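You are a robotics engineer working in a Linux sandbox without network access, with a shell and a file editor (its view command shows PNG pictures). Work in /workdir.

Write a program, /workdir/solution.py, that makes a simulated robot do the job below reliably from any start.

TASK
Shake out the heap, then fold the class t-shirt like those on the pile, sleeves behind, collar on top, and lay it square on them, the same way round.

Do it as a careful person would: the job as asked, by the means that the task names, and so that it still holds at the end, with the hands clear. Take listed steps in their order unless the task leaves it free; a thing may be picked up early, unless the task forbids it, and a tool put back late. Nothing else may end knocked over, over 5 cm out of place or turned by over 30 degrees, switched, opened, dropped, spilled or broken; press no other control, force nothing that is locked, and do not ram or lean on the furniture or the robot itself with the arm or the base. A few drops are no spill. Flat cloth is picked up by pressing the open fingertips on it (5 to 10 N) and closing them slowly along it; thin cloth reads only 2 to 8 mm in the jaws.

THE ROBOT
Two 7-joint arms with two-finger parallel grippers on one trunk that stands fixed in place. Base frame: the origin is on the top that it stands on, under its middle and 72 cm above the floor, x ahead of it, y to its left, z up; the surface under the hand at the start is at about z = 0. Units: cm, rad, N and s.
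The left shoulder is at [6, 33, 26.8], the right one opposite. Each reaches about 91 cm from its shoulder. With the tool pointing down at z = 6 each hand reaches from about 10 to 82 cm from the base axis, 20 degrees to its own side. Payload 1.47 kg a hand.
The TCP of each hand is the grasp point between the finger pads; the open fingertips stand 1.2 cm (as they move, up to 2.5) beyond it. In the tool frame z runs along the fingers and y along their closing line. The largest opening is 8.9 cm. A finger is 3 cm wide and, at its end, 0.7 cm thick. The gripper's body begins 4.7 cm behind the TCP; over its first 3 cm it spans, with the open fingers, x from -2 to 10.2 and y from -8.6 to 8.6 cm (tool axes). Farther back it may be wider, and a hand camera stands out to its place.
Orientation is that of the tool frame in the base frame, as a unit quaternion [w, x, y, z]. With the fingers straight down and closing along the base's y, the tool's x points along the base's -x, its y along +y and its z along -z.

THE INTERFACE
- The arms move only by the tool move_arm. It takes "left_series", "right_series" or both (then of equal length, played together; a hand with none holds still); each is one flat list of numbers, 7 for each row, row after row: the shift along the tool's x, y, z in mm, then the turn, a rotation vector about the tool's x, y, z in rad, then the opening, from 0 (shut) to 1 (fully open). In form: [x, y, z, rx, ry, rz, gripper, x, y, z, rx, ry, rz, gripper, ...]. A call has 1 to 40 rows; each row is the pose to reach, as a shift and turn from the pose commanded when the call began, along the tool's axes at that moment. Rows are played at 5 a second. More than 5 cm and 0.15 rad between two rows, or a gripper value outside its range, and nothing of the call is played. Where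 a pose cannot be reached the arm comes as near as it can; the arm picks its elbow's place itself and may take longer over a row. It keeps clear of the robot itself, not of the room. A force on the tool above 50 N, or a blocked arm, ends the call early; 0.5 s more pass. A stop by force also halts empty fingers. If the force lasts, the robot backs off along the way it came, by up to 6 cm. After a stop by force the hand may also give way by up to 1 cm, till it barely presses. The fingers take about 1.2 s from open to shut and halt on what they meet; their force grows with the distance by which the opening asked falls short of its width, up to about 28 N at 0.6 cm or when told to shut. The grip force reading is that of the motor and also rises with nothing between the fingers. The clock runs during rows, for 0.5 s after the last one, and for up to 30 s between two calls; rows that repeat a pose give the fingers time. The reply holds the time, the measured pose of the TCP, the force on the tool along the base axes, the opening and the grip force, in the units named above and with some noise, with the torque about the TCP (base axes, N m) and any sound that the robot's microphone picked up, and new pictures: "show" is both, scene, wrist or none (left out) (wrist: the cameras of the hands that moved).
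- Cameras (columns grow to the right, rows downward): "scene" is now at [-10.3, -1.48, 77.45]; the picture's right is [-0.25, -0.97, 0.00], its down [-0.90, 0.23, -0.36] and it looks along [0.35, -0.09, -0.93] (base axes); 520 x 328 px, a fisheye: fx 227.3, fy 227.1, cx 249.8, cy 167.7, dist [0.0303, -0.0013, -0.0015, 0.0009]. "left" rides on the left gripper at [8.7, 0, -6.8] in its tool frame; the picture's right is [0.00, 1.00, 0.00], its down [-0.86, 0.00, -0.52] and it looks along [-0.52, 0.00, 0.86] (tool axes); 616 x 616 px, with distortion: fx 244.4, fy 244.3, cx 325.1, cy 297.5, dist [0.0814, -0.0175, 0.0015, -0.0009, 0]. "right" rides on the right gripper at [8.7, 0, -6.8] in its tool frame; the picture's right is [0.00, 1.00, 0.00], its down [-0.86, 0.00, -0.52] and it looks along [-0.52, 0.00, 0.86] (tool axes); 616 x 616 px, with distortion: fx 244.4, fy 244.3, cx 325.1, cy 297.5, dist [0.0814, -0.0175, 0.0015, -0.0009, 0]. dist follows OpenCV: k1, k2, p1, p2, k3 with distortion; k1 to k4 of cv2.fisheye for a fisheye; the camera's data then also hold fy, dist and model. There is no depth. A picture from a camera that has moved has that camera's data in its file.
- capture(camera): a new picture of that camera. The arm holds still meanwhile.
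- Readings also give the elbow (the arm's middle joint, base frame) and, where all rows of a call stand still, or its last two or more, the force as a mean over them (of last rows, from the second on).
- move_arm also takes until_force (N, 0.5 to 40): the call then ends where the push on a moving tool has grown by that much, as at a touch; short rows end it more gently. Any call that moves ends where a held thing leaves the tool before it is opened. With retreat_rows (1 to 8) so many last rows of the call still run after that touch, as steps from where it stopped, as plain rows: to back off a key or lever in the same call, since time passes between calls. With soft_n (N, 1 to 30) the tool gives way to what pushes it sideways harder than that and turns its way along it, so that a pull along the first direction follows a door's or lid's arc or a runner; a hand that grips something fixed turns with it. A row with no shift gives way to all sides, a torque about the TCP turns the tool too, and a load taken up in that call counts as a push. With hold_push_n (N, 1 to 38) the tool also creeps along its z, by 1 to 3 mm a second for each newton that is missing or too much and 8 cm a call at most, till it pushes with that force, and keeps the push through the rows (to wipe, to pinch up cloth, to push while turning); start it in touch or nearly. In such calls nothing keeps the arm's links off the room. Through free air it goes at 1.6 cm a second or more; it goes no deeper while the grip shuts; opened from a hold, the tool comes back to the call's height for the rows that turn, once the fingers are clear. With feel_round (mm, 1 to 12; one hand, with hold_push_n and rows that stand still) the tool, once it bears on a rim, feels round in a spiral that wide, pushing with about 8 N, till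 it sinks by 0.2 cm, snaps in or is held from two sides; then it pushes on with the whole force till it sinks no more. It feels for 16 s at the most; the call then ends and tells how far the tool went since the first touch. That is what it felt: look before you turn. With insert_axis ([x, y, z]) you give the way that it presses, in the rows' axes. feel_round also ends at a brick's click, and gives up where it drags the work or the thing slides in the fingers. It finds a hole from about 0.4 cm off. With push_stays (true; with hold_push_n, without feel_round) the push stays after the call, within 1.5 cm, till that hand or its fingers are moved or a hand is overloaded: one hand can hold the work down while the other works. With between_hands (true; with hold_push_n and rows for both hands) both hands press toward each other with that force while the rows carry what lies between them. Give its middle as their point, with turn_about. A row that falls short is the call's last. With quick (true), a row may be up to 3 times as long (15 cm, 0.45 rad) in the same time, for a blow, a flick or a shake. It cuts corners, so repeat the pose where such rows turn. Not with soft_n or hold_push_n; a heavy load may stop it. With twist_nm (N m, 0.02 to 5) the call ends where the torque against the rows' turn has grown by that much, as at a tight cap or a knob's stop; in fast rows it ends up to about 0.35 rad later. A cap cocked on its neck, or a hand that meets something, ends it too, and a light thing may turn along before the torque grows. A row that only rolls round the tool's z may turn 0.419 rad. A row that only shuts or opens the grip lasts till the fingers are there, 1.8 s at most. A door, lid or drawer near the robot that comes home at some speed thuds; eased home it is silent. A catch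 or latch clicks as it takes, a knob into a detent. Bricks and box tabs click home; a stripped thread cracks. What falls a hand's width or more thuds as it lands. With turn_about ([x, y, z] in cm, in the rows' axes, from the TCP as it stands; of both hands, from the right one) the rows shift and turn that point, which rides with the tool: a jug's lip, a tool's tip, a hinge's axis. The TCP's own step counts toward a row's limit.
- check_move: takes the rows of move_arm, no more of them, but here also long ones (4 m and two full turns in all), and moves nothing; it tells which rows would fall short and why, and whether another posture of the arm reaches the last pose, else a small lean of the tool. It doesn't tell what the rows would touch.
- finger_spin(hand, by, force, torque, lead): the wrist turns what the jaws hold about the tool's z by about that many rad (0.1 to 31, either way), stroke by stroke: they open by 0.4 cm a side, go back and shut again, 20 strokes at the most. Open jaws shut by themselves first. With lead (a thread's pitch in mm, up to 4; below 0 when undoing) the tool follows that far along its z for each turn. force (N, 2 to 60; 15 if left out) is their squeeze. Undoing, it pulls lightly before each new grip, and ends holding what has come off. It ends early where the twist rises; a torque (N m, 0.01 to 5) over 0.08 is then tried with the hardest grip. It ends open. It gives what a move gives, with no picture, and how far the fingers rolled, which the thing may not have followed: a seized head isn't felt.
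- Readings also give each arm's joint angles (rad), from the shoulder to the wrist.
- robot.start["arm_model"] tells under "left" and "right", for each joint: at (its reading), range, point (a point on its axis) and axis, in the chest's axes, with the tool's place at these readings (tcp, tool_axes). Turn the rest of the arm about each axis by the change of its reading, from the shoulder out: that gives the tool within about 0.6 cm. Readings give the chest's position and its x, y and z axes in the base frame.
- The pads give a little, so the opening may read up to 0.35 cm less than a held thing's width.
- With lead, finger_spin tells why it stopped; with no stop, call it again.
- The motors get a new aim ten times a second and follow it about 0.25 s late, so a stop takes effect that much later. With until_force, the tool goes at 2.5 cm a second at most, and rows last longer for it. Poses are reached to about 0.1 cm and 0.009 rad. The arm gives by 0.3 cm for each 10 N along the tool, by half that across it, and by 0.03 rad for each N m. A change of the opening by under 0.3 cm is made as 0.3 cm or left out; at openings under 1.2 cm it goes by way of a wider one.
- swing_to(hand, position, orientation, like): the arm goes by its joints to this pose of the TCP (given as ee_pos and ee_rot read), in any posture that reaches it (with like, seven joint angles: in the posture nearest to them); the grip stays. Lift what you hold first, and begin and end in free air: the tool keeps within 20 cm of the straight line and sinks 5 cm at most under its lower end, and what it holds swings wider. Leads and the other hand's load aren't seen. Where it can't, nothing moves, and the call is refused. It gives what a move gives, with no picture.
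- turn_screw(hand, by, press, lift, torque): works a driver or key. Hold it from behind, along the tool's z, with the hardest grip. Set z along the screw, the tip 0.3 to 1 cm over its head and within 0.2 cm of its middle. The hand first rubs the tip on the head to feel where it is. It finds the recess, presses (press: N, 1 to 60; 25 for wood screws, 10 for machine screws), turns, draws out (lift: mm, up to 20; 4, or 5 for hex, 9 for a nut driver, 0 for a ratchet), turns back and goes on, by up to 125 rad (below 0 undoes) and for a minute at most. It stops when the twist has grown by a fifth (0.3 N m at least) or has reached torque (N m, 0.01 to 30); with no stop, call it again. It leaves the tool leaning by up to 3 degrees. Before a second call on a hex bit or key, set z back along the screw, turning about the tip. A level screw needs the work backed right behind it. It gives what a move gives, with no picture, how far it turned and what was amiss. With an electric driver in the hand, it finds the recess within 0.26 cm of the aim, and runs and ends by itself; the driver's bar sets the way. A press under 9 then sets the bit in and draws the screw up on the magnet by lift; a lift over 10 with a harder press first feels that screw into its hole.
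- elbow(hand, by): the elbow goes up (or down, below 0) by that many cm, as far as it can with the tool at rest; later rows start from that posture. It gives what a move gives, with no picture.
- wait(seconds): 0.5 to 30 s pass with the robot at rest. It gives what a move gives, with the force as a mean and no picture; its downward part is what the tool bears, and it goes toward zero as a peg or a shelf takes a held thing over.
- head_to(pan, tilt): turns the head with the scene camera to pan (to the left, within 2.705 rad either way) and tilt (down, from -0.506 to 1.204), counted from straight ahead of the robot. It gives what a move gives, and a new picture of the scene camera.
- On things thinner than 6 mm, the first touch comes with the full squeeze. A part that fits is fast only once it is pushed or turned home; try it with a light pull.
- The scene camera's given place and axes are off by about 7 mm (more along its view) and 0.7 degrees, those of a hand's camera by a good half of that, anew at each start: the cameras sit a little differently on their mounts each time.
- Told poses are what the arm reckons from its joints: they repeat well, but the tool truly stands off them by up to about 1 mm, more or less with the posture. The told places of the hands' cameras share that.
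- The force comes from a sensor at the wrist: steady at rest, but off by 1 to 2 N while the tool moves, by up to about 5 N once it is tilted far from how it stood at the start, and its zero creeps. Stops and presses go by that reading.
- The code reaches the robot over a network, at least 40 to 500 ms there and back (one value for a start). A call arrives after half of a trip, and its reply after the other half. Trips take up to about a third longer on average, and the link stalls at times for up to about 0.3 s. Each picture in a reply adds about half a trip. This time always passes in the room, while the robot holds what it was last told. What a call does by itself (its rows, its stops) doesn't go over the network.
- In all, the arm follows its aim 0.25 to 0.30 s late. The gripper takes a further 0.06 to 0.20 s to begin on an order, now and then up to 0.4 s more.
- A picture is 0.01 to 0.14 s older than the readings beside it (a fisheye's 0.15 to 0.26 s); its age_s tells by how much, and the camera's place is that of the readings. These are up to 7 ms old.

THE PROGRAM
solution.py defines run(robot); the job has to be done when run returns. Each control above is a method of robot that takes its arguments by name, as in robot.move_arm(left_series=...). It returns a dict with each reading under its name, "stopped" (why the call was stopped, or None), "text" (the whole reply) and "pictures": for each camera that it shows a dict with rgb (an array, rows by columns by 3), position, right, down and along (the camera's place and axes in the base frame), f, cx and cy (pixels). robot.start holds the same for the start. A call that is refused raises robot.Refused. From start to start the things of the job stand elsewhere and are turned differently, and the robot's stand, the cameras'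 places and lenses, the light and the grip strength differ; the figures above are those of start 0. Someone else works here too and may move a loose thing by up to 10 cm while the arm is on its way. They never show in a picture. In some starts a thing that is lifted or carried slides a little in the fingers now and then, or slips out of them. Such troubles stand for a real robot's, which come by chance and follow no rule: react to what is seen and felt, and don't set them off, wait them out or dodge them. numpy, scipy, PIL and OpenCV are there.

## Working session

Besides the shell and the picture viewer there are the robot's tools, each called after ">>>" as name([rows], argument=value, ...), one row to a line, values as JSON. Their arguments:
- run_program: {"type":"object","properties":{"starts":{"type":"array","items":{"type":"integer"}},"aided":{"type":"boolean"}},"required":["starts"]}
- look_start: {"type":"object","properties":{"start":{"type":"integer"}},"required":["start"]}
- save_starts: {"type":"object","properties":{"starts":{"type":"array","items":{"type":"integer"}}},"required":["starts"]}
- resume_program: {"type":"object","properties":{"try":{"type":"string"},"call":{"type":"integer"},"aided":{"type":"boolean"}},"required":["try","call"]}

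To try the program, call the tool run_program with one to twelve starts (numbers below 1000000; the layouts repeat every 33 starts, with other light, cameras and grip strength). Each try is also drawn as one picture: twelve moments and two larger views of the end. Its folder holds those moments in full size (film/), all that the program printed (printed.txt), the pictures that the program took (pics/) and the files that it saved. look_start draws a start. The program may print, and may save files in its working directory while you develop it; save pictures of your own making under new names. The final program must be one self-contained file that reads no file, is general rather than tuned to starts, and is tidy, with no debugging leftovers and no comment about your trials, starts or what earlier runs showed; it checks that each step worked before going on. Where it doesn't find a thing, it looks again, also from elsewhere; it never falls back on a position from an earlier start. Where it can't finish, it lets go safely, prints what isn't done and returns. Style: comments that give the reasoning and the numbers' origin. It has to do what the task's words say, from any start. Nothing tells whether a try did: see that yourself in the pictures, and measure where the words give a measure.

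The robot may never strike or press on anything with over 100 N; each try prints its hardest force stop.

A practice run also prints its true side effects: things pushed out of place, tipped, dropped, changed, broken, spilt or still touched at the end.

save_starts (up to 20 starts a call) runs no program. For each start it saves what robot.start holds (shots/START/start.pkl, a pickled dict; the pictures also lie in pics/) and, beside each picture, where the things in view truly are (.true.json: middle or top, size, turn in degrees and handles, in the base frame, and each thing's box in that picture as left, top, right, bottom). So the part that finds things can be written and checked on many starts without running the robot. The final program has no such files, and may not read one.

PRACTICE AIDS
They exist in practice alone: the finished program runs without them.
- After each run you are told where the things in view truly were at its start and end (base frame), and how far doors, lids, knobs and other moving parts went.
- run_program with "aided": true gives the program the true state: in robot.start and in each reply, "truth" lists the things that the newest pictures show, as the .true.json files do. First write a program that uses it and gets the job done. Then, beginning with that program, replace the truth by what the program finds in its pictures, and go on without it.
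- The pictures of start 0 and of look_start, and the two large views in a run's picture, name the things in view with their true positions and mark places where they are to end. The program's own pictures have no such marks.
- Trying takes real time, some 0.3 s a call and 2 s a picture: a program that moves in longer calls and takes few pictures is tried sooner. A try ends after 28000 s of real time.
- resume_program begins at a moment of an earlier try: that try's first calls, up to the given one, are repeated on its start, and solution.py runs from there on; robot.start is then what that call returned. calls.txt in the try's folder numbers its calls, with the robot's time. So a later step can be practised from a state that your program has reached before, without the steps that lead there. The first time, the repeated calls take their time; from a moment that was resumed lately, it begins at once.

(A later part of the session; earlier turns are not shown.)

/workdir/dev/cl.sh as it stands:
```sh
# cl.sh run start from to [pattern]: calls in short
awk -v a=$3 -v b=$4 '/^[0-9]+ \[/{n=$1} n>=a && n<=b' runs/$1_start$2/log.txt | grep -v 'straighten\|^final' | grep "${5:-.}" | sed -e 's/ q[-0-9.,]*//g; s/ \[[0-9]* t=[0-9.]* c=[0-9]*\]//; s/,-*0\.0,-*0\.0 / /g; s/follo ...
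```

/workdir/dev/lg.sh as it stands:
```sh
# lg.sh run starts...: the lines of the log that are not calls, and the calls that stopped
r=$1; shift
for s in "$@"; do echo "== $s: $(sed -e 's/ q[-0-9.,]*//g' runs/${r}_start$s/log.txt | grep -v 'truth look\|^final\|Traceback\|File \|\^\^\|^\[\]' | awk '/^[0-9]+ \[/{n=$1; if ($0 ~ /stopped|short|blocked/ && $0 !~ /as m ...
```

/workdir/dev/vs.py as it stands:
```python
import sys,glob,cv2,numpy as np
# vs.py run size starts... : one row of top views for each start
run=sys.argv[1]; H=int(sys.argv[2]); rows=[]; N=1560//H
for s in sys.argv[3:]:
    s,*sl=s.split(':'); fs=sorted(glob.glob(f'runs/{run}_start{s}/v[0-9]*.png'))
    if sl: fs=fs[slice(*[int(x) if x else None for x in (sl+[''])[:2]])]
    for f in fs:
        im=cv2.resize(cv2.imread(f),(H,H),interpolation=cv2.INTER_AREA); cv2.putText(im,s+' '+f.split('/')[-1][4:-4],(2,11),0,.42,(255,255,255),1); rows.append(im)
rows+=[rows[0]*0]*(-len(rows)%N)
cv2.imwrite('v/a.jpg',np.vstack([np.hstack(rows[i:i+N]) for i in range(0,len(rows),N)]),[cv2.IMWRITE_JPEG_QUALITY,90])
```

```bash
cd /workdir; sh dev/lg.sh 022 $(ls runs | grep '^022_start' | sed 's/022_start//' | grep -v png | sort -n)
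```

```text
== 0: @10 pile 29.6,-9.4 -127.4 21.4,17.7,6.0 6.0 0.6;37 [768 t=94.5 c=12] follow<travel L 29.5,37.7,43.0,0.2,-0.0,-0.0 w2.96 F-0 R -46.7,10.6,46.3,-0.1,-0.5,0.3 w0.0 F0 stopped in row 12 (right hand): the held thing left the tool; the commanded pose is now the measured one ;@37 SETBACK the cloth is not in the right hand;78 [1605 t=185.6 c=15] spread<open_out L -12.3,24.5,2.4,-1.6,0.0,-0.0 w0.28 F0 R -11.7,-16.7,1.8,3.1,-0.0,-0.0 w0.24 F0 left hand out of reach, approached as far as the arm can: row 14 (row 14: the arm would meet the robot's body; short by 0.8 cm and 0.0 rad);@91 notflat 39.3,30.7 print 19 -12.8,0.6 16,15,15,15,15,15,14,13,12 16,15,16,15,15,15,18,19,14;@97 OVERTIME;
== 1: @25 pile -26.6,-18.0 -47.5 21.6,17.6,4.8 5.0 0.6;@96 notflat 41.8,31.5 print 0 16,16,16,16,16,16,16,18,19 16,16,16,16,16,16,20,23,13;@96 room lay_by_hem lr 0 0.4 lean0 0.22;@113 flat 38.3,29.7 print 19 -12.5,1.6 16,15,15,14,14,16,18,14,12 16,15,15,15,14,14,20,22,19;@113 FLAT;@120 held 0.32,0.45;@130 side 23.9,21.9,20.9,27.6,21.2 rough 7,16;@135 held 0.35,0.32;@150 held 0.35,0.35;@161 SETBACK a side of the shirt does not stay folded under;@182 OVERTIME;
== 2: @10 pile 30.2,-11.2 -126.9 21.4,17.6,5.6 7.0 0.6;73 [1269 t=168.8 c=14] follow<travel L -10.0,28.0,4.5,-3.6,0.1,-0.0 w3.04 F0 R -28.6,4.3,0.4,1.9,0.0,-0.0 w3.0 F0 left hand out of reach, approached as far as the arm can: row 9 (row 9: the arm would meet the robot's body; short by 4.0 cm and 0.0 rad);75 [1283 t=170.4 c=14] follow<travel L -10.0,28.0,4.5,-3.6,0.1,-0.0 w3.04 F0 R -28.6,4.2,0.4,1.9,0.0,-0.0 w3.0 F0 left hand out of reach, approached as far as the arm can: row 1 (row 1: the arm would meet the robot's body; short by 4.1 cm and 0.0 rad);@75 SETBACK a hand fell short of where it was sent;88 [1345 t=189.4 c=15]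 follow<travel L -11.1,27.6,3.1,-3.0,0.1,0.0 w4.03 F0 R -16.7,-25.1,42.9,2.8,0.0,-0.0 w3.0 F-0 left hand out of reach, approached as far as the arm can: row 2 (row 2: the arm would meet the robot's body; short by 2.7 cm and 0.0 rad);90 [1357 t=191.1 c=15] follow<travel L -11.2,27.6,3.0,-3.0,0.1,0.0 w4.03 F0 R -16.6,-24.9,43.0,2.8,0.0,-0.0 w3.0 F-0 left hand out of reach, approached as far as the arm can: row 1 (row 1: the arm would meet the robot's body; short by 2.6 cm and 0.0 rad);@90 SETBACK a hand fell short of where it was sent;102 [1412 t=209.8 c=17] follow<travel L -11.4,27.5,3.1,-2.9,0.1,0.0 w3.99 F0 R -16.6,-25.0,43.0,2.8,0.0,0.0 w3.0 F-0 left hand out of reach, approached as far as the arm can: row 2 (row 2: the arm would meet the robot's body; short by 2.7 cm and 0.0 rad);104 [1425 t=211.5 c=17] follow<travel L -11.4,27.5,3.1,-2.9,0.1,0.0 w3.99 F0 R -16.6,-24.9,43.0,2.8,0.0,-0.0 w3.0 F-0 left hand out of reach, approached as far as the arm can: row 1 (row 1: the arm would meet the robot's body; short by 2.7 cm and 0.0 rad);@104 SETBACK a hand fell short of where it was sent;120 [1480 t=232.3 c=18] follow<travel L -11.4,27.4,3.2,-2.9,0.1,0.0 w3.99 F0 R -16.6,-25.0,43.0,2.8,-0.0,0.0 w3.0 F-0 left hand out of reach, approached as far as the arm can: row 2 (row 2: the arm would meet the robot's body; short by 2.8 cm and 0.0 rad);122 [1496 t=234.1 c=18] follow<travel L -11.4,27.4,3.1,-2.9,0.1,0.0 w3.99 F0 R -16.6,-25.0,43.0,2.8,-0.0,0.0 w3.0 F-0 left hand out of reach, approached as far as the arm can: row 1 (row 1: the arm would meet the robot's body; short by 2.8 cm and 0.0 rad);@122 SETBACK a hand fell short of where it was sent;133 [1555 t=252.4 c=19] follow<travel L -11.5,27.4,3.2,-2.9,0.1,0.0 w3.97 F0 R -16.6,-25.0,43.0,2.8,0.0,0.0 w3.0 F-0 left hand out of reach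, approached as far as the arm can: row 2 (row 2: the arm would meet the robot's body; short by 2.8 cm and 0.0 rad);135 [1566 t=254.1 c=19] follow<travel L -11.4,27.3,3.2,-2.9,0.1,0.0 w3.97 F0 R -16.6,-24.9,43.0,2.8,0.0,0.0 w3.0 F-0 left hand out of reach, approached as far as the arm can: row 1 (row 1: the arm would meet the robot's body; short by 2.8 cm and 0.0 rad);@135 SETBACK a hand fell short of where it was sent;145 [1615 t=269.1 c=20] follow<travel L -11.4,27.4,3.2,-2.9,0.1,0.0 w3.99 F0 R -16.6,-24.9,43.1,2.8,-0.0,-0.0 w3.0 F-0 left hand out of reach, approached as far as the arm can: row 2 (row 2: the arm would meet the robot's body; short by 2.8 cm and 0.0 rad);147 [1627 t=270.8 c=20] follow<travel L -11.4,27.4,3.1,-2.9,0.1,0.0 w3.99 F0 R -16.6,-24.9,42.9,2.8,0.0,-0.0 w3.0 F0 left hand out of reach, approached as far as the arm can: row 1 (row 1: the arm would meet the robot's body; short by 2.7 cm and 0.0 rad);@147 SETBACK a hand fell short of where it was sent;
== 3: @23 pile -20.1,-16.3 -69.4 22.0,18.1,4.6 6.0 0.6;@84 notflat 36.2,30.6 print 21 -14.5,-0.7 16,15,15,15,15,19,20,21,18 9,16,16,15,15,15,15,15,10;@94 notflat 34.8,29.2 print 22 -14.3,-1.0 15,14,14,14,14,18,20,19,16 11,16,15,14,14,14,15,15,11;@104 notflat 31.3,32.9 print 22 -12.8,0.8 16,14,15,15,19,20,22,22,16 4,11,16,16,15,14,15,15,16;@111 OVERTIME;
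== 4: @24 pile -18.0,-13.6 -25.2 21.3,17.7,6.6 5.0 0.6;@82 flat 41.1,30.5 print 15 -12.8,0.1 15,15,15,15,15,20,20,20,17 14,16,15,15,15,21,24,23,17;@82 FLAT;@88 held 0.55,0.40;@101 held 0.35,0.40;@107 side 23.8,22.7,22.1,28.7,28.3 rough 7,12;@114 held 0.28,0.35;@118 side 19.4,17.5,16.6,17.5,19.3 rough 9,15;@118 room tuck_under lr 0 0.7 lean0 0.04;@124 held 0.68,0.60;@132 packet 41,-6 141 LW 23.7,20.5 w 17.3,18.8,20.5,21.1,21.9 out 0.5,0.8 fill 0.90 pr 0.6,-1.0 rough 5,9;@132 PACKET;@134 station -5.0,9.6 156;@145 packet 20,12 169 LW 24.9,20.9 w 18.0,19.3,21.0,21.4,22.1 out 0.5,0.8 fill 0.91 pr 1.4,-1.1 rough 5,9;@145 FAULT ["is not of the pile's size"];@145 room push l 1 0.0 lean0 0.00;154 [2252 t=333.6 c=17] slide<push L 11.8,13.4,0.1,-0.2,-0.0,-0.0 w7.08 F2 R 29.5,-37.8,43.0,-0.2,-0.0,0.0 w3.05 F-0 left hand out of reach, approached as far as the arm can: row 3 (row 3: the arm would meet the robot's body; short by 0.4 cm and 0.0 rad);155 [2264 t=335.0 c=17] slide<push L 11.6,13.4,0.1,-0.2,-0.0,0.0 w6.92 F3 R 29.5,-37.8,43.0,-0.2,-0.0,0.0 w3.05 F-0 left hand out of reach, approached as far as the arm can: row 1 (row 1: the arm would meet the robot's body; short by 1.0 cm and 0.017 rad);156 [2269 t=335.8 c=17] slide<push L 11.6,13.4,0.1,-0.2,-0.0,0.0 w6.92 F3 R 29.5,-37.8,43.0,-0.2,-0.0,0.0 w3.05 F-0 left hand out of reach, approached as far as the arm can: row 1 (row 1: the arm would meet the robot's body; short by 1.8 cm and 0.017 rad);@167 packet 15,13 166 LW 24.4,20.6 w 18.0,19.2,20.7,21.2,21.5 out 0.2,0.9 fill 0.89 pr 1.2,-1.0 rough 7,10;@167 FAULT ["is not of the pile's size"];@167 room push l 1 -0.4 lean0 0.00;@182 packet -5,12 175 LW 24.0,18.6 w 18.1,18.0,17.4,15.9,15.0 out 0.7,-0.0 fill 0.86 pr 1.5,0.3 rough 13,23;@182 room push l 1 -1.0 lean0 0.03;@191 packet -5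,11 171 LW 23.5,17.9 w 16.9,17.8,16.8,14.8,13.5 out 0.7,0.7 fill 0.85 pr 1.6,0.9 rough 15,28;@191 FAULT ['is not square'];@191 room push l 1 -1.1 lean0 0.05;198 [2549 t=392.2 c=20] let_go<slide L -8.7,11.4,7.3,-0.4,0.1,-0.1 w7.0 F-1 R 29.5,-37.8,43.0,-0.2,-0.0,0.0 w3.05 F-0 stopped in row 3 (left hand): the held thing left the tool; the commanded pose is now the measured one ;@198 try: f(robot);@198 packet = j.tow(packet); LOG('STATION'); keep(j);@198 self.push(packet, goals);@198 self.slide(*next(iter(ways.items())), step=2);@198 self.let_go(hand, span=way[0, OPENING]);@198 self.move(self.choose(options, [0, 0.2], tries=0)[1]);@198 raise Setback(self.now["stopped"] or "a hand fell short of where it was sent");@198 <run_path>.Setback: stopped in row 3 (left hand): the held thing left the tool; the commanded pose is now the measured one;@198 ;
== 5: @23 pile -20.4,-14.1 -72.3 21.8,17.8,5.0 7.0 0.6;@101 notflat 32.5,29.4 print 0 15,15,14,15,15,15,16,17,19 15,15,15,15,15,15,15,16,17;@110 OVERTIME;
== 10: @28 pile -23.8,-3.3 -65.0 21.5,17.7,4.8 5.0 0.6;@110 room lay_by_hem lr 8 -0.5 lean0 0.32;@127 OVERTIME;
== 13: @23 pile -21.6,-9.4 -33.3 21.7,18.1,5.8 5.0 0.6;@109 notflat 41.0,31.0 print 0 15,15,15,16,16,16,21,22,20 16,15,15,15,16,16,17,18,19;@115 OVERTIME;
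== 14: @10 pile 30.5,-9.0 -135.0 21.4,17.5,5.0 7.0 0.6;@60 room lay_by_hem lr 6 0.8 lean0 0.19;@74 notflat 40.6,30.3 print 0 15,15,15,15,15,14,14,13,13 15,15,15,15,15,15,21,23,19;@99 OVERTIME;
== 15: @18 pile -15.7,-9.5 -51.1 22.2,18.6,4.0 6.0 0.6;@103 OVERTIME;
== 21: @26 pile -18.0,-9.1 -33.7 21.6,17.7,5.0 6.0 0.6;104 [1675 t=227.8 c=16] lay_by_hem<lay_flat L 29.3,-24.5,11.5,-3.8,-0.0,-0.0 w0.0 F-1 R 8.7,-9.2,11.8,-0.6,0.0,0.0 w0.35 F-1 stopped in row 4 (left hand): the held thing left the tool; the commanded pose is now the measured one ;@104 SETBACK the cloth is not in the left hand;117 [1904 t=258.0 c=17] lay_by_hem<lay_flat L 46.6,-5.2,13.1,0.7,-0.0,0.0 w0.0 F-0 R 25.2,-21.9,13.0,0.7,-0.0,0.0 w0.29 F-1 stopped in row 4 (left hand): the held thing left the tool; the commanded pose is now the measured one ;@117 SETBACK the cloth is not in the left hand;@130 OVERTIME;
== 22: @20 pile -21.1,-6.2 -64.5 21.9,18.0,5.4 5.0 0.6;@95 flat 40.4,31.4 print 17 -13.1,-1.3 16,16,16,16,15,15,16,17,18 15,16,16,16,15,15,16,17,17;@95 FLAT;@102 held 0.32,0.32;@110 room tuck_under rl 4 0.8 lean0 0.20;@117 held 0.56,0.40;@123 side 25.2,24.9,24.0,23.5,24.3 rough 5,13;@130 held 0.49,0.36;@137 side 19.7,20.0,19.6,19.2,19.0 rough 4,10;@137 room tuck_under lr 0 0.7 lean0 0.04;@145 held 0.68,0.68;@152 packet 33,6 -147 LW 23.3,22.6 w 20.0,21.4,23.0,23.1,23.2 out 0.1,1.5 fill 0.91 pr 1.0,-0.6 rough 5,11;@152 FAULT ["is not of the pile's size"];@152 PACKET;@154 station -9.0,15.0 156;@164 packet 21,12 173 LW 23.6,23.3 w 20.2,21.2,24.2,23.3,23.6 out 0.3,1.9 fill 0.90 pr 1.2,-0.9 rough 5,11;@164 FAULT ["is not of the pile's size"];@164 room push l 1 0.3 lean0 0.00;173 [2276 t=364.7 c=18] slide<push L 12.1,13.8,-0.0,-0.2,-0.0,0.0 w7.0 F3 R 29.5,-37.8,43.0,-0.2,-0.0,0.0 w3.01 F-0 left hand out of reach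, approached as far as the arm can: row 6 (row 6: the arm would meet the robot's body; short by 0.8 cm and 0.017 rad);174 [2283 t=365.6 c=18] slide<push L 12.1,13.8,-0.0,-0.2,-0.0,0.0 w7.0 F3 R 29.5,-37.8,43.0,-0.2,-0.0,0.0 w3.01 F-0 left hand out of reach, approached as far as the arm can: row 1 (row 1: the arm would meet the robot's body; short by 1.9 cm and 0.035 rad);175 [2290 t=366.6 c=18] slide<push L 12.1,13.8,-0.0,-0.2,-0.0,0.0 w7.0 F3 R 29.5,-37.8,43.0,-0.2,-0.0,0.0 w3.01 F-0 left hand out of reach, approached as far as the arm can: row 1 (row 1: the arm would meet the robot's body; short by 1.8 cm and 0.0 rad);@185 packet 15,14 163 LW 24.0,22.9 w 20.8,21.4,23.2,25.8,23.3 out 0.3,1.7 fill 0.89 pr 0.7,-1.6 rough 5,12;@185 FAULT ["is not of the pile's size"];@185 room push l 1 -0.0 lean0 0.01;@200 packet -8,15 161 LW 23.7,22.0 w 20.5,21.2,23.1,25.1,22.7 out 0.2,2.2 fill 0.91 pr 1.5,-0.6 rough 5,12;@200 FAULT ["is not of the pile's size", 'has cloth sticking out'];@200 STATION;@200 room lift_onto_pile lr 33 0.9 lean0 0.12;@210 held 0.76,0.72;222 [2748 t=451.7 c=22] follow<travel L -16.7,24.9,43.1,-2.8,0.0,0.0 w2.95 F-0 R -17.6,-5.6,26.3,3.9,-0.0,-0.0 w3.01 F-0 right hand out of reach, approached as far as the arm can: row 18 (row 18: the arm would meet the robot's body; short by 2.0 cm and 0.0 ra;@226 truth end own [[-14.5, -4.5, 8.0], [-31.1, -17.4, 4.8], [-21.7, -12.5, 6.6], [-18.8, -10.0, 7.9]] neck [-15.5, -13.5, 6.4] open 0.33 top 9.6 corner;@226 END corners -11.0,9.2,-11.3,-11.1,5.2,-14.5,6.8,11.9 neck 8.9,1.9 top 9.6;
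```

```bash
cd /workdir; python3 dev/vs.py 022 156 1:-10 3:-10 4:-14:-4 5:-10 13:-10 22:-14:-4 21:-10 10:-10; ls runs/022_start3/ | head -40
```

```text
calls.txt
film
film.png
log.txt
pics
printed.txt
solution.py
v01_30run.png
v02_46take_diag.png
v03_55take_diag.png
v04_71open_out.png
v05_85lay_by_he.png
v06_95lay_by_he.png
v07_105lay_by_he.png
```

View /workdir/v/a.jpg

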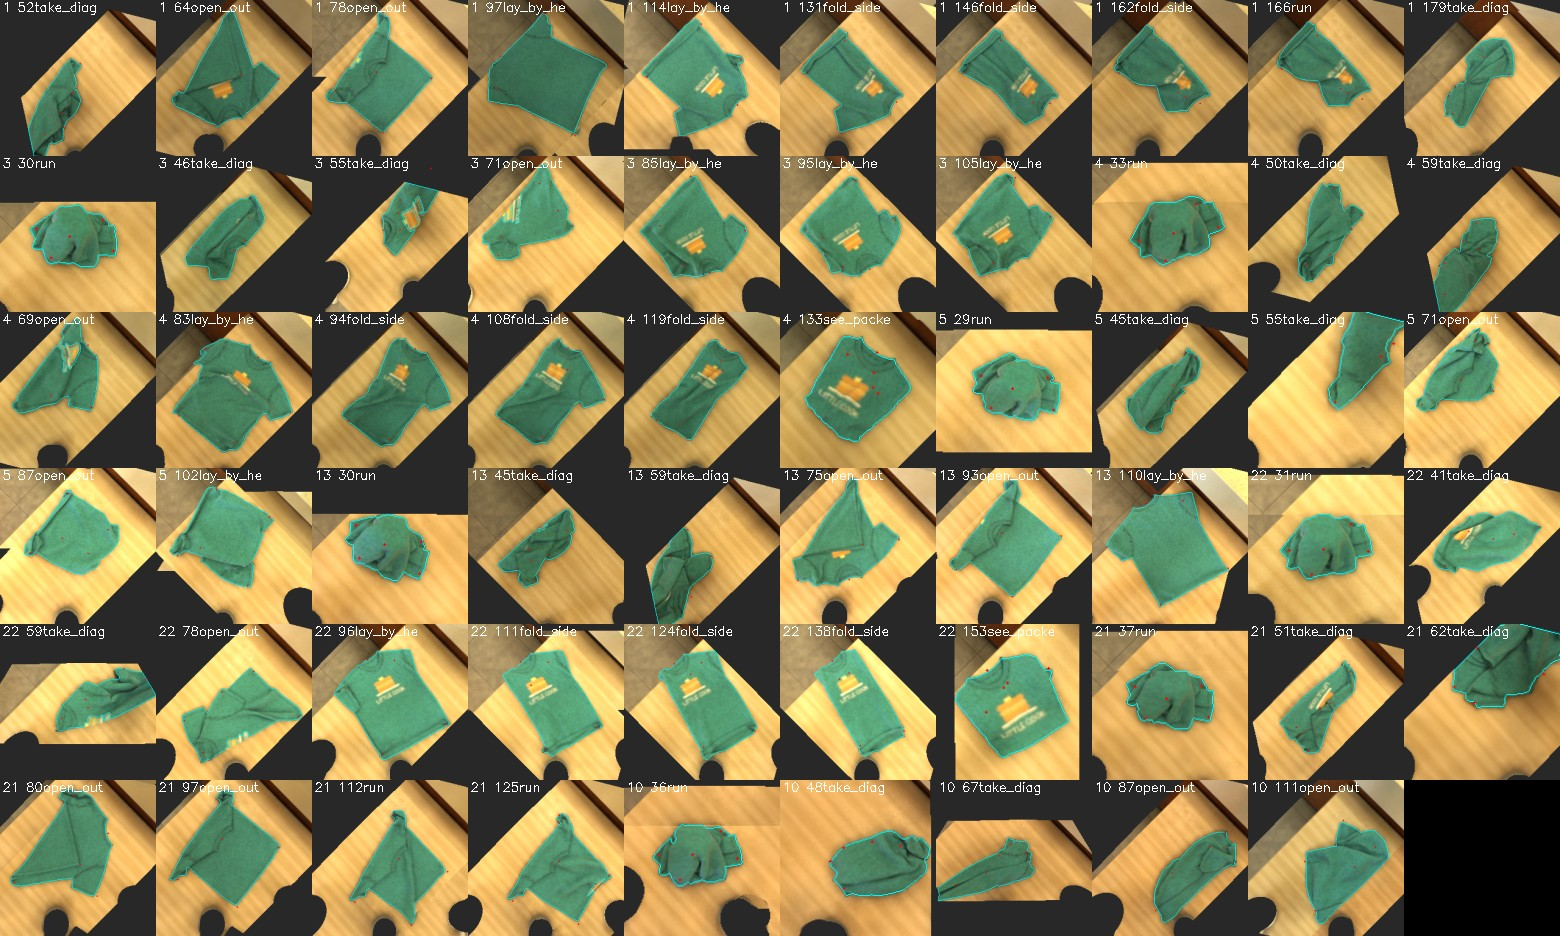

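```bash
cd /workdir; for s in 22 4; do awk '/^[0-9]+ \[/{n=$1} n>=(S==22?165:146) && n<=(S==22?196:178)' S=$s runs/022_start$s/log.txt | grep '^[0-9]' | sed -e 's/ R [-0-9.,]* w.* q[-0-9.,]*//' | cut -c1-150; echo; done
python3 - <<'P'
import re,glob,collections
W=collections.Counter();T=collections.Counter();N=collections.Counter()
for s in (4,22,1,13,3):
    w0=t0=0
    for l in open(f'/workdir/runs/022_start{s}/log.txt'):
        m=re.match(r'(\d+) \[(\d+) t=([\d.]+) c=\d+\] (\S+)',l)
        if m:
            w,t=int(m[2]),float(m[3]); k=m[4]; W[k]+=w-w0;T[k]+=t-t0;N[k]+=1;w0,t0=w,t
for k,v in W.most_common(22): print(k,N[k],v,round(T[k]),round(v/T[k],1))
print(sum(W.values()),sum(T.values()))
P
```

```text
166 [2241 t=352.7 c=18] straighten<follow L 29.5,37.8,42.9,0.2,0.0,0.0 w2.88 F-0 q0.2,-0.7,-0.2,1.9,-0.1,1.9,0.2  
167 [2243 t=355.2 c=18] follow<travel L 27.1,21.3,23.9,0.0,0.0,0.0 w5.24 F0 q0.4,-0.9,0.1,2.6,0.1,1.4,0.4  
168 [2245 t=357.4 c=18] follow<travel L 17.9,11.9,9.1,-0.1,-0.0,0.0 w7.0 F0 q0.7,-0.7,0.5,2.9,0.4,0.9,0.6  
169 [2246 t=358.5 c=18] straighten<follow L 18.0,11.9,9.1,-0.1,-0.0,-0.0 w7.0 F0 q0.8,-0.7,0.3,3.0,0.2,0.9,0.7  
170 [2246 t=359.7 c=18] straighten<follow L 18.0,11.9,9.1,-0.1,-0.0,-0.0 w7.0 F0 q0.8,-0.7,0.3,3.0,0.2,0.9,0.7  
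171 [2249 t=361.0 c=18] follow<travel L 17.9,11.9,0.9,-0.1,-0.0,-0.0 w7.0 F-0 q0.8,-0.3,0.4,3.0,0.3,0.4,0.7  
172 [2260 t=362.8 c=18] slide<push L 17.9,11.9,0.2,-0.1,-0.0,-0.0 w7.0 F1 q0.8,-0.3,0.4,3.0,0.3,0.4,0.7  
173 [2276 t=364.7 c=18] slide<push L 12.1,13.8,-0.0,-0.2,-0.0,0.0 w7.0 F3 q1.0,-0.5,0.5,3.2,0.5,0.5,0.8  left hand out of reach, approached as far as 
174 [2283 t=365.6 c=18] slide<push L 12.1,13.8,-0.0,-0.2,-0.0,0.0 w7.0 F3 q1.0,-0.5,0.5,3.2,0.5,0.5,0.8  left hand out of reach, approached as far as 
175 [2290 t=366.6 c=18] slide<push L 12.1,13.8,-0.0,-0.2,-0.0,0.0 w7.0 F3 q1.0,-0.5,0.5,3.2,0.5,0.5,0.8  left hand out of reach, approached as far as 
176 [2300 t=367.9 c=18] let_go<slide L 12.3,13.9,7.8,-0.2,-0.0,0.0 w7.0 F0 q0.9,-0.9,0.4,3.1,0.4,1.0,0.8  
177 [2302 t=369.1 c=18] straighten<follow L 12.3,13.8,7.8,-0.2,-0.0,0.0 w7.0 F0 q1.0,-0.9,0.3,3.1,0.3,1.0,0.9  
178 [2306 t=371.8 c=18] follow<travel L -3.8,11.2,32.0,-0.1,0.0,-0.0 w4.36 F-0 q1.0,-1.0,0.5,2.3,0.4,1.8,1.3  
179 [2307 t=373.4 c=18] straighten<follow L -3.7,11.2,32.0,-0.1,-0.0,0.0 w4.36 F-0 q1.7,-0.8,0.2,2.4,0.1,1.6,1.8  
180 [2309 t=375.2 c=18] follow<travel L -12.0,15.0,23.0,-0.0,0.0,-0.0 w2.95 F0 q1.8,-0.9,0.4,2.6,0.3,1.4,2.0  
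182 [2313 t=377.0 c=19] straighten<follow L -12.0,15.0,23.0,-0.0,0.0,-0.0 w2.95 F-0 q2.0,-0.8,0.2,2.6,0.2,1.3,2.2  
183 [2314 t=378.5 c=19] follow<travel L -2.0,15.5,23.0,-0.0,0.0,-0.0 w2.95 F-0 q2.0,-1.1,0.0,2.7,0.0,1.5,2.0  
185 [2318 t=380.7 c=19] follow<travel L 8.4,11.7,23.0,0.0,0.0,-0.0 w2.95 F-0 q1.8,-1.0,-0.3,2.7,-0.2,1.5,1.7  
187 [2321 t=382.8 c=20] straighten<follow L 8.4,11.7,23.0,0.0,0.0,-0.0 w2.95 F-0 q1.7,-1.0,-0.2,2.7,-0.2,1.4,1.6  
188 [2325 t=384.8 c=20] follow<travel L 11.7,14.5,0.9,-0.3,-0.0,0.0 w7.0 F0 q1.7,-0.7,-0.8,3.2,-0.8,0.7,1.5  
189 [2330 t=385.8 c=20] straighten<touch_down L 11.7,14.5,0.9,-0.3,-0.0,0.0 w7.0 F-0 q1.7,-0.7,-0.8,3.2,-0.8,0.7,1.5  
190 [2340 t=387.5 c=20] slide<push L 11.8,14.5,0.2,-0.3,-0.0,0.0 w7.0 F1 q1.7,-0.6,-0.8,3.2,-0.8,0.6,1.5  
191 [2348 t=388.6 c=20] straighten<slide L 11.8,14.5,0.2,-0.3,-0.0,0.0 w7.0 F1 q1.7,-0.6,-0.8,3.2,-0.8,0.6,1.5  
192 [2360 t=390.3 c=20] slide<push L 7.8,14.2,-0.0,-0.2,-0.0,0.0 w7.0 F1 q2.0,-0.7,-1.0,3.1,-0.9,0.7,1.7  
193 [2366 t=391.4 c=20] straighten<slide L 7.8,14.3,-0.0,-0.2,-0.0,0.0 w7.0 F1 q2.0,-0.7,-1.0,3.1,-0.9,0.7,1.7  
194 [2380 t=393.4 c=20] slide<push L -0.9,15.7,-0.1,-0.2,0.0,0.0 w7.04 F3 q2.6,-0.8,-1.1,3.1,-1.1,0.8,2.4  
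195 [2387 t=394.5 c=20] straighten<slide L -0.9,15.7,-0.1,-0.2,0.0,0.0 w7.04 F3 q2.6,-0.8,-1.1,3.1,-1.1,0.8,2.4  
196 [2405 t=396.8 c=20] slide<push L -11.8,16.3,-0.2,-0.4,0.0,0.0 w7.07 F5 q3.1,-0.4,-0.9,3.0,-0.7,0.5,2.4  

147 [2223 t=321.2 c=17] straighten<follow L 29.5,37.8,42.9,0.2,0.0,0.0 w3.05 F-0 q0.2,-0.7,-0.2,1.9,-0.1,1.9,0.2  
148 [2226 t=324.4 c=17] follow<travel L 26.6,21.2,23.9,-0.0,0.0,-0.0 w5.25 F-0 q0.4,-0.9,0.1,2.6,0.1,1.4,0.4  
149 [2228 t=327.2 c=17] follow<travel L 17.1,12.4,9.0,-0.2,-0.0,-0.0 w7.05 F-0 q0.7,-0.8,0.4,3.0,0.4,0.9,0.6  
150 [2229 t=328.2 c=17] straighten<follow L 17.1,12.4,9.0,-0.2,-0.0,-0.0 w7.05 F-0 q0.8,-0.8,0.3,3.0,0.3,0.9,0.7  
151 [2230 t=329.5 c=17] straighten<follow L 17.1,12.4,9.0,-0.2,-0.0,-0.0 w7.05 F0 q0.8,-0.8,0.4,3.0,0.3,0.9,0.7  
152 [2234 t=330.7 c=17] follow<travel L 17.0,12.5,0.9,-0.2,0.0,0.0 w7.05 F-0 q0.8,-0.4,0.4,3.1,0.4,0.5,0.7  
153 [2243 t=332.4 c=17] slide<push L 17.0,12.5,0.1,-0.2,0.0,0.0 w7.08 F2 q0.8,-0.3,0.5,3.1,0.4,0.4,0.7  
154 [2252 t=333.6 c=17] slide<push L 11.8,13.4,0.1,-0.2,-0.0,-0.0 w7.08 F2 q1.0,-0.5,0.4,3.2,0.5,0.5,0.8  left hand out of reach, approached as far as
155 [2264 t=335.0 c=17] slide<push L 11.6,13.4,0.1,-0.2,-0.0,0.0 w6.92 F3 q1.0,-0.5,0.5,3.2,0.5,0.5,0.8  left hand out of reach, approached as far as 
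156 [2269 t=335.8 c=17] slide<push L 11.6,13.4,0.1,-0.2,-0.0,0.0 w6.92 F3 q1.0,-0.5,0.5,3.2,0.5,0.5,0.8  left hand out of reach, approached as far as 
157 [2276 t=337.0 c=17] let_go<slide L 11.6,13.4,7.9,-0.2,-0.0,-0.0 w6.88 F0 q1.0,-0.9,0.4,3.1,0.4,1.0,0.8  
158 [2276 t=338.1 c=17] straighten<follow L 11.6,13.4,8.0,-0.2,-0.0,0.0 w6.88 F-0 q1.1,-0.9,0.3,3.1,0.3,1.0,0.9  
159 [2278 t=339.9 c=17] follow<travel L -5.0,14.7,20.7,-0.0,0.0,-0.0 w3.73 F0 q1.3,-1.2,0.5,2.7,0.5,1.5,1.5  
160 [2280 t=341.3 c=17] straighten<follow L -5.0,14.7,20.7,-0.0,0.0,-0.0 w3.73 F-0 q1.9,-1.0,0.2,2.8,0.1,1.4,1.9  
161 [2281 t=342.4 c=17] follow<travel L -8.0,16.5,23.0,0.0,0.0,0.0 w3.0 F-0 q1.9,-1.0,0.2,2.7,0.2,1.4,2.0  
163 [2283 t=343.7 c=17] straighten<follow L -8.0,16.6,23.0,0.0,0.0,0.0 w3.0 F-0 q2.1,-1.0,0.1,2.7,0.1,1.4,2.2  
164 [2285 t=345.1 c=17] follow<travel L 2.3,12.6,23.0,0.0,-0.0,-0.0 w3.0 F-0 q2.0,-1.0,-0.1,2.7,-0.1,1.5,1.9  
166 [2287 t=346.6 c=18] straighten<follow L 2.3,12.6,23.0,-0.0,-0.0,-0.0 w3.0 F-0 q2.0,-1.0,-0.1,2.7,-0.1,1.5,1.9  
167 [2289 t=348.0 c=18] follow<travel L 12.5,10.5,23.0,0.0,-0.0,0.0 w3.0 F-0 q1.9,-1.0,-0.4,2.6,-0.3,1.4,1.7  
169 [2293 t=350.0 c=18] straighten<follow L 12.5,10.5,23.0,0.0,0.0,0.0 w3.0 F-0 q1.6,-0.9,-0.2,2.6,-0.2,1.4,1.5  
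170 [2298 t=351.8 c=18] follow<travel L 11.8,13.6,0.9,-0.2,0.0,-0.0 w7.0 F-0 q1.6,-0.6,-0.5,3.2,-0.6,0.6,1.4  
171 [2303 t=352.7 c=18] straighten<touch_down L 11.8,13.6,0.9,-0.2,0.0,-0.0 w7.0 F-0 q1.6,-0.6,-0.5,3.2,-0.6,0.6,1.4  
172 [2312 t=354.4 c=18] slide<push L 11.8,13.5,0.2,-0.2,0.0,-0.0 w7.0 F1 q1.6,-0.5,-0.5,3.2,-0.6,0.5,1.4  
173 [2317 t=355.3 c=18] straighten<slide L 11.9,13.5,0.2,-0.2,0.0,-0.0 w7.0 F2 q1.6,-0.5,-0.5,3.2,-0.6,0.5,1.4  
174 [2327 t=357.0 c=18] slide<push L 7.8,13.8,0.0,-0.2,-0.0,0.0 w7.05 F2 q2.0,-0.7,-1.0,3.1,-0.9,0.7,1.8  
175 [2333 t=357.9 c=18] straighten<slide L 7.7,13.8,0.0,-0.2,-0.0,0.0 w7.05 F3 q2.0,-0.7,-1.0,3.2,-0.9,0.7,1.8  
176 [2347 t=360.2 c=18] slide<push L 1.1,14.7,-0.0,-0.1,0.0,0.0 w7.05 F4 q2.4,-0.7,-1.0,3.1,-1.0,0.7,2.3  
177 [2353 t=361.1 c=18] straighten<slide L 1.1,14.7,-0.0,-0.1,0.0,0.0 w7.05 F4 q2.4,-0.7,-1.0,3.1,-1.0,0.7,2.3  
178 [2367 t=363.4 c=19] slide<push L -7.7,10.9,-0.1,-0.4,0.1,-0.0 w7.0 F5 q3.0,-0.3,-1.0,2.9,-0.8,0.5,2.3  

follow<travel 242 2110 577 3.7
pinch<take_corner 18 1153 85 13.6
pinch<tuck_under 11 935 88 10.6
lay_by_hem<lay_flat 16 919 77 12.0
spread<open_out 14 787 65 12.2
straighten<follow 180 643 253 2.5
pinch<lay_by_hem 9 635 51 12.4
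tuck_under<fold_side 18 612 58 10.6
draw_out<take_diagonal 11 482 41 11.6
slide<push 32 362 55 6.6
shake<draw_out 11 331 25 13.3
shake<spread 7 231 14 15.9
shake<lay_by_hem 8 229 18 12.9
straighten<let_go 18 226 21 10.6
stretch<spread 8 193 16 11.8
pinch<take_corners 2 177 14 12.2
let_go<spread 7 152 17 9.1
let_go<tuck_under 11 146 23 6.3
run<run 7 144 55 2.6
straighten<stretch 12 144 14 10.1
tuck_under<fold_in_half 4 140 14 9.8
let_go<lay_by_hem 8 136 15 9.2
11838 1750.2999999999997
```

```bash
cd /workdir; ls runs/020_start34 runs/021_start34; grep -v '^[0-9]* \[' runs/021_start34/log.txt | cut -c1-220; python3 dev/vs.py 021 260 34; cp v/a.jpg v/b.jpg; python3 dev/vs.py 020 260 34; python3 -c "
import cv2,numpy as np
cv2.imwrite('v/a.jpg',np.vstack([cv2.imread('v/a.jpg'),cv2.imread('v/b.jpg')]))"
```

```text
runs/020_start34:
calls.txt
film
film.png
log.txt
pics
printed.txt
solution.py
v01_10run.png
v02_28run.png
v03_42run.png

runs/021_start34:
calls.txt
film
film.png
log.txt
pics
printed.txt
solution.py
state.pkl
v01_5run.png
v02_20run.png
v03_38run.png
v04_50run.png
v05_end.png
v06_end.png
   truth look own [[27.5, -32.1, 1.3], [5.2, -11.6, 0.1], [28.7, 14.9, 0.1], [50.2, -7.4, 0.1]] neck [44.1, 7.0, 0.2] open 0.88 top 2.0 corners [[53.7, -10.6, 1.4], [25.2, 16.9, 1.3], [4.4, -11.2, 0.4], [26.8, -32.4, 0.6
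   pinch 8.5,7.8 0.4,39.5
   side 4 1.5 right lean 0.02,0.30 left lean 0.00,0.30
   held 0.40,0.36
   truth look own [[26.7, -31.5, 1.2], [10.8, -18.6, 1.0], [39.6, -1.5, 0.1], [49.5, -6.7, 0.1]] neck [42.5, 8.2, 0.2] open 0.7 top 2.3 corners [[36.8, 12.9, 1.6], [6.6, -15.6, 0.7], [26.0, -31.7, 0.4], [52.6, -9.1, 1.5]
   T side -13.8,10.6,-14.1,10.1,-14.1,9.7,-16.7,9.5,-17.2,9.6 1.3,-15.1,1.2 | -0.7,5.3,1.0 | 31.7,-3.2,0.1 | 34.9,-13.9,0.1 | 40.6,1.5,0.2 top 2.3
   pinch -7.3,-7.6 0.9,39.1
   side 6 1.4 right lean 0.08,0.30 left lean 0.00,0.30
   held 0.40,0.36
   truth look own [[16.9, -22.4, 0.1], [12.5, -20.3, 1.0], [39.7, -2.5, 0.1], [36.7, 1.6, 0.5]] neck [43.6, 6.9, 0.2] open 0.49 top 3.5 corners [[49.0, 0.6, 1.5], [38.3, 12.4, 1.0], [7.9, -17.2, 0.3], [20.7, -28.5, 1.1]]
   T side -8.5,8.4,-8.2,8.2,-8.1,8.3,-8.4,8.1,-8.9,8.0 0.9,-1.7,0.1 | -0.7,2.9,1.0 | 31.0,-4.0,0.1 | 31.9,1.0,0.5 | 40.5,-0.1,0.2 top 3.5
   strip 42.3,16.4,-8.1,8.4
   half 1 1.3 left lean 0.01,0.30 right lean 0.00,0.30
   held 0.48,0.68
   truth look own [[40.2, -2.2, 1.7], [34.4, 5.2, 0.8], [39.3, -1.2, 0.6], [34.8, 3.9, 2.3]] neck [41.8, 4.9, 0.2] open 0.29 top 4.0 corners [[35.7, 11.0, 1.6], [21.2, -3.6, 2.4], [31.9, -16.4, 1.8], [47.9, -2.8, 0.9]]
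   T packet 22.3,19.4 w 16.8,17.9,18.9,20.0,19.5 15.7,-4.1,1.7 | 16.7,5.2,0.8 | 15.7,-2.8,0.6 | 16.0,4.0,2.3 | 21.8,-0.1,0.2 top 4.0
   held 0.52
   way 1.4 27.0,-9.1,32.6,2.3,21.4,-15.5,33.0,2.3,15.0,-16.3,33.0,2.6,2.4,-14.3,33.0,3.3,-8.6,-20.8,33.0,4.0,-12.5,-28.5,33.0,4.2,-12.5,-28.5,33.0,3.3,-12.5,-28.5,33.0,2.5,-12.5,-28.5,33.0,1.6,-12.5,-28.5,33.0,0.7,-18.3,
   truth end own [[-29.5, -25.4, 8.0], [-19.6, -18.5, 7.1], [-24.9, -24.6, 6.3], [-21.3, -18.6, 8.1]] neck [-22.6, -23.9, 6.4] open 0.24 top 11.0 corners [[-28.0, -7.0, 6.6], [-39.4, -15.4, 7.7], [-28.3, -31.1, 6.8], [-1
END corners -9.3,6.2,-10.7,-7.8,8.4,-10.1,9.8,5.6 neck 6.9,-1.0 top 11.0
   truth end own [[-27.7, -27.1, 8.0], [-18.8, -18.8, 7.3], [-23.9, -24.7, 6.3], [-20.1, -19.4, 7.7]] neck [-21.8, -24.2, 6.4] open 0.25 top 10.9 corners [[-27.9, -7.4, 7.3], [-39.2, -16.8, 7.6], [-25.9, -32.4, 6.2], [-1
END corners -9.0,6.1,-9.5,-8.6,11.0,-9.2,11.1,6.4 neck 7.6,-0.7 top 10.9
```

View /workdir/v/a.jpg

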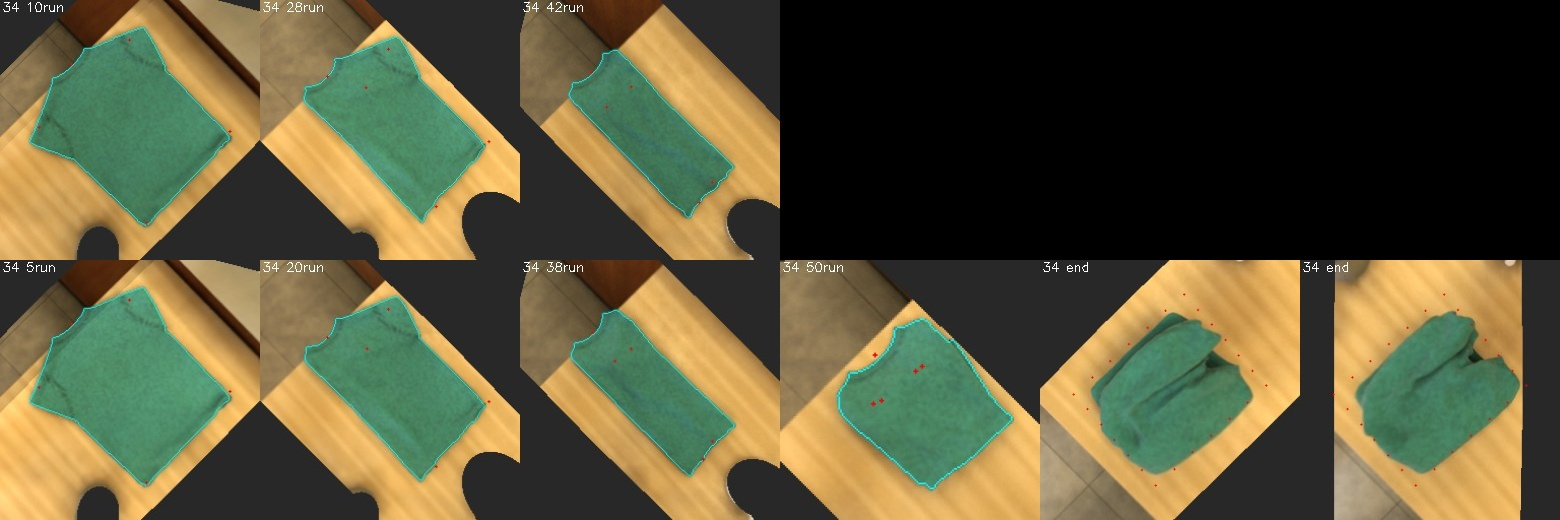

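```bash
cd /workdir; python3 dev/vs.py 022 312 22:-5; ls runs/022_start22 runs/022_start22/film; python3 -c "
import cv2,numpy as np
a=cv2.imread('v/a.jpg'); b=cv2.imread('runs/022_start22/film.png'); print(b.shape); b=cv2.resize(b,(a.shape[1],int(b.shape[0]*a.shape[1]/b.shape[1])))
cv2.imwrite('v/a.jpg',np.vstack([a,b[-620:]]))"; sh dev/cl.sh 022 22 200 226
```

```text
runs/022_start22:
calls.txt
film
film.png
log.txt
pics
printed.txt
solution.py
state.pkl
v01_31run.png
v02_41take_diag.png
v03_59take_diag.png
v04_78open_out.png
v05_96lay_by_he.png
v06_111fold_side.png
v07_124fold_side.png
v08_138fold_side.png
v09_153see_packe.png
v10_165see_packe.png
v11_186see_packe.png
v12_201see_packe.png
v13_end.png

runs/022_start22/film:
00_0s.png
01_17s.png
02_45s.png
03_70s.png
04_95s.png
05_127s.png
06_163s.png
07_205s.png
08_256s.png
09_322s.png
10_388s.png
11_460s.png
(1000, 1280, 3)
200 tr L -11.2,17.2,23.1,-0.8 w3.01 Rp  
   truth look own [[-5.2, 21.9, 2.2], [-8.0, 1.7, 1.0], [-3.9, 13.0, 0.3], [-4.2, 14.3, 0.5]] neck [1.9, 14.1, 0.2] open 0.34 top 4.0
   packet -8,15 161 LW 23.7,22.0 w 20.5,21.2,23.1,25.1,22.7 out 0.2,2.2 fill 0.91 pr 1.5,-0.6 rough 5,12
   FAULT ["is not of the pile's size", 'has cloth sticking out']
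STATION
   room lift_onto_pile lr 33 0.9 lean0 0.12
204 tr L -9.1,23.1,29.0,-1.2 w3.6 R 19.9,-21.5,37.7,1.5 w3.73  
205 tr L -10.5,25.9,29.0,-1.6 w4.48 R 5.9,-14.9,32.4,3.2 w4.52  
206 tr L -14.4,26.7,9.0,-1.9 w4.88 R -20.8,9.4,8.9,4.4,0.2,0.2 w4.84  
208 tr L -14.5,26.7,0.9,-1.9 w4.88 R -20.1,9.9,0.9,4.4,0.0,0.1 w4.84  
210 pinch<lift_onto_pile L -14.7,26.7,0.5,-1.9 w0.76 F6 R -20.1,10.3,0.4,4.4,0.0,0.1 w0.72 F7  
   held 0.76,0.72
211 lift_onto_pile<run L -14.2,26.6,20.7,-1.9 w0.72 R -20.0,10.0,20.7,4.4,0.1,0.2 w0.72  
213 lift_onto_pile<run L -8.0,-13.1,29.7,-2.7,0.5,-0.6 w0.72 R -23.9,-20.8,29.7,3.6,0.3,-0.5 w0.68  
216 lift_onto_pile<run L -17.1,6.0,7.4,-2.7,0.2,-0.3 w0.68 R -33.0,-1.6,7.5,3.6,0.2,-0.3 w0.68  
219 let_go<lift_onto_pile L -18.4,8.5,15.0,-2.7,0.1,-0.3 w5.0 R -34.2,0.9,15.0,3.6,0.2,-0.3 w4.97  
222 tr Lp R -17.6,-5.6,26.3,3.9 w3.01  right hand out of reach, approached as far as the arm can: row 18 (row 18: the arm would meet the robot's body; short by 2.0 cm and
226 tr Lp R -18.9,-4.1,26.0,3.9 w3.01  
   truth end own [[-14.5, -4.5, 8.0], [-31.1, -17.4, 4.8], [-21.7, -12.5, 6.6], [-18.8, -10.0, 7.9]] neck [-15.5, -13.5, 6.4] open 0.33 top 9.6
END
```

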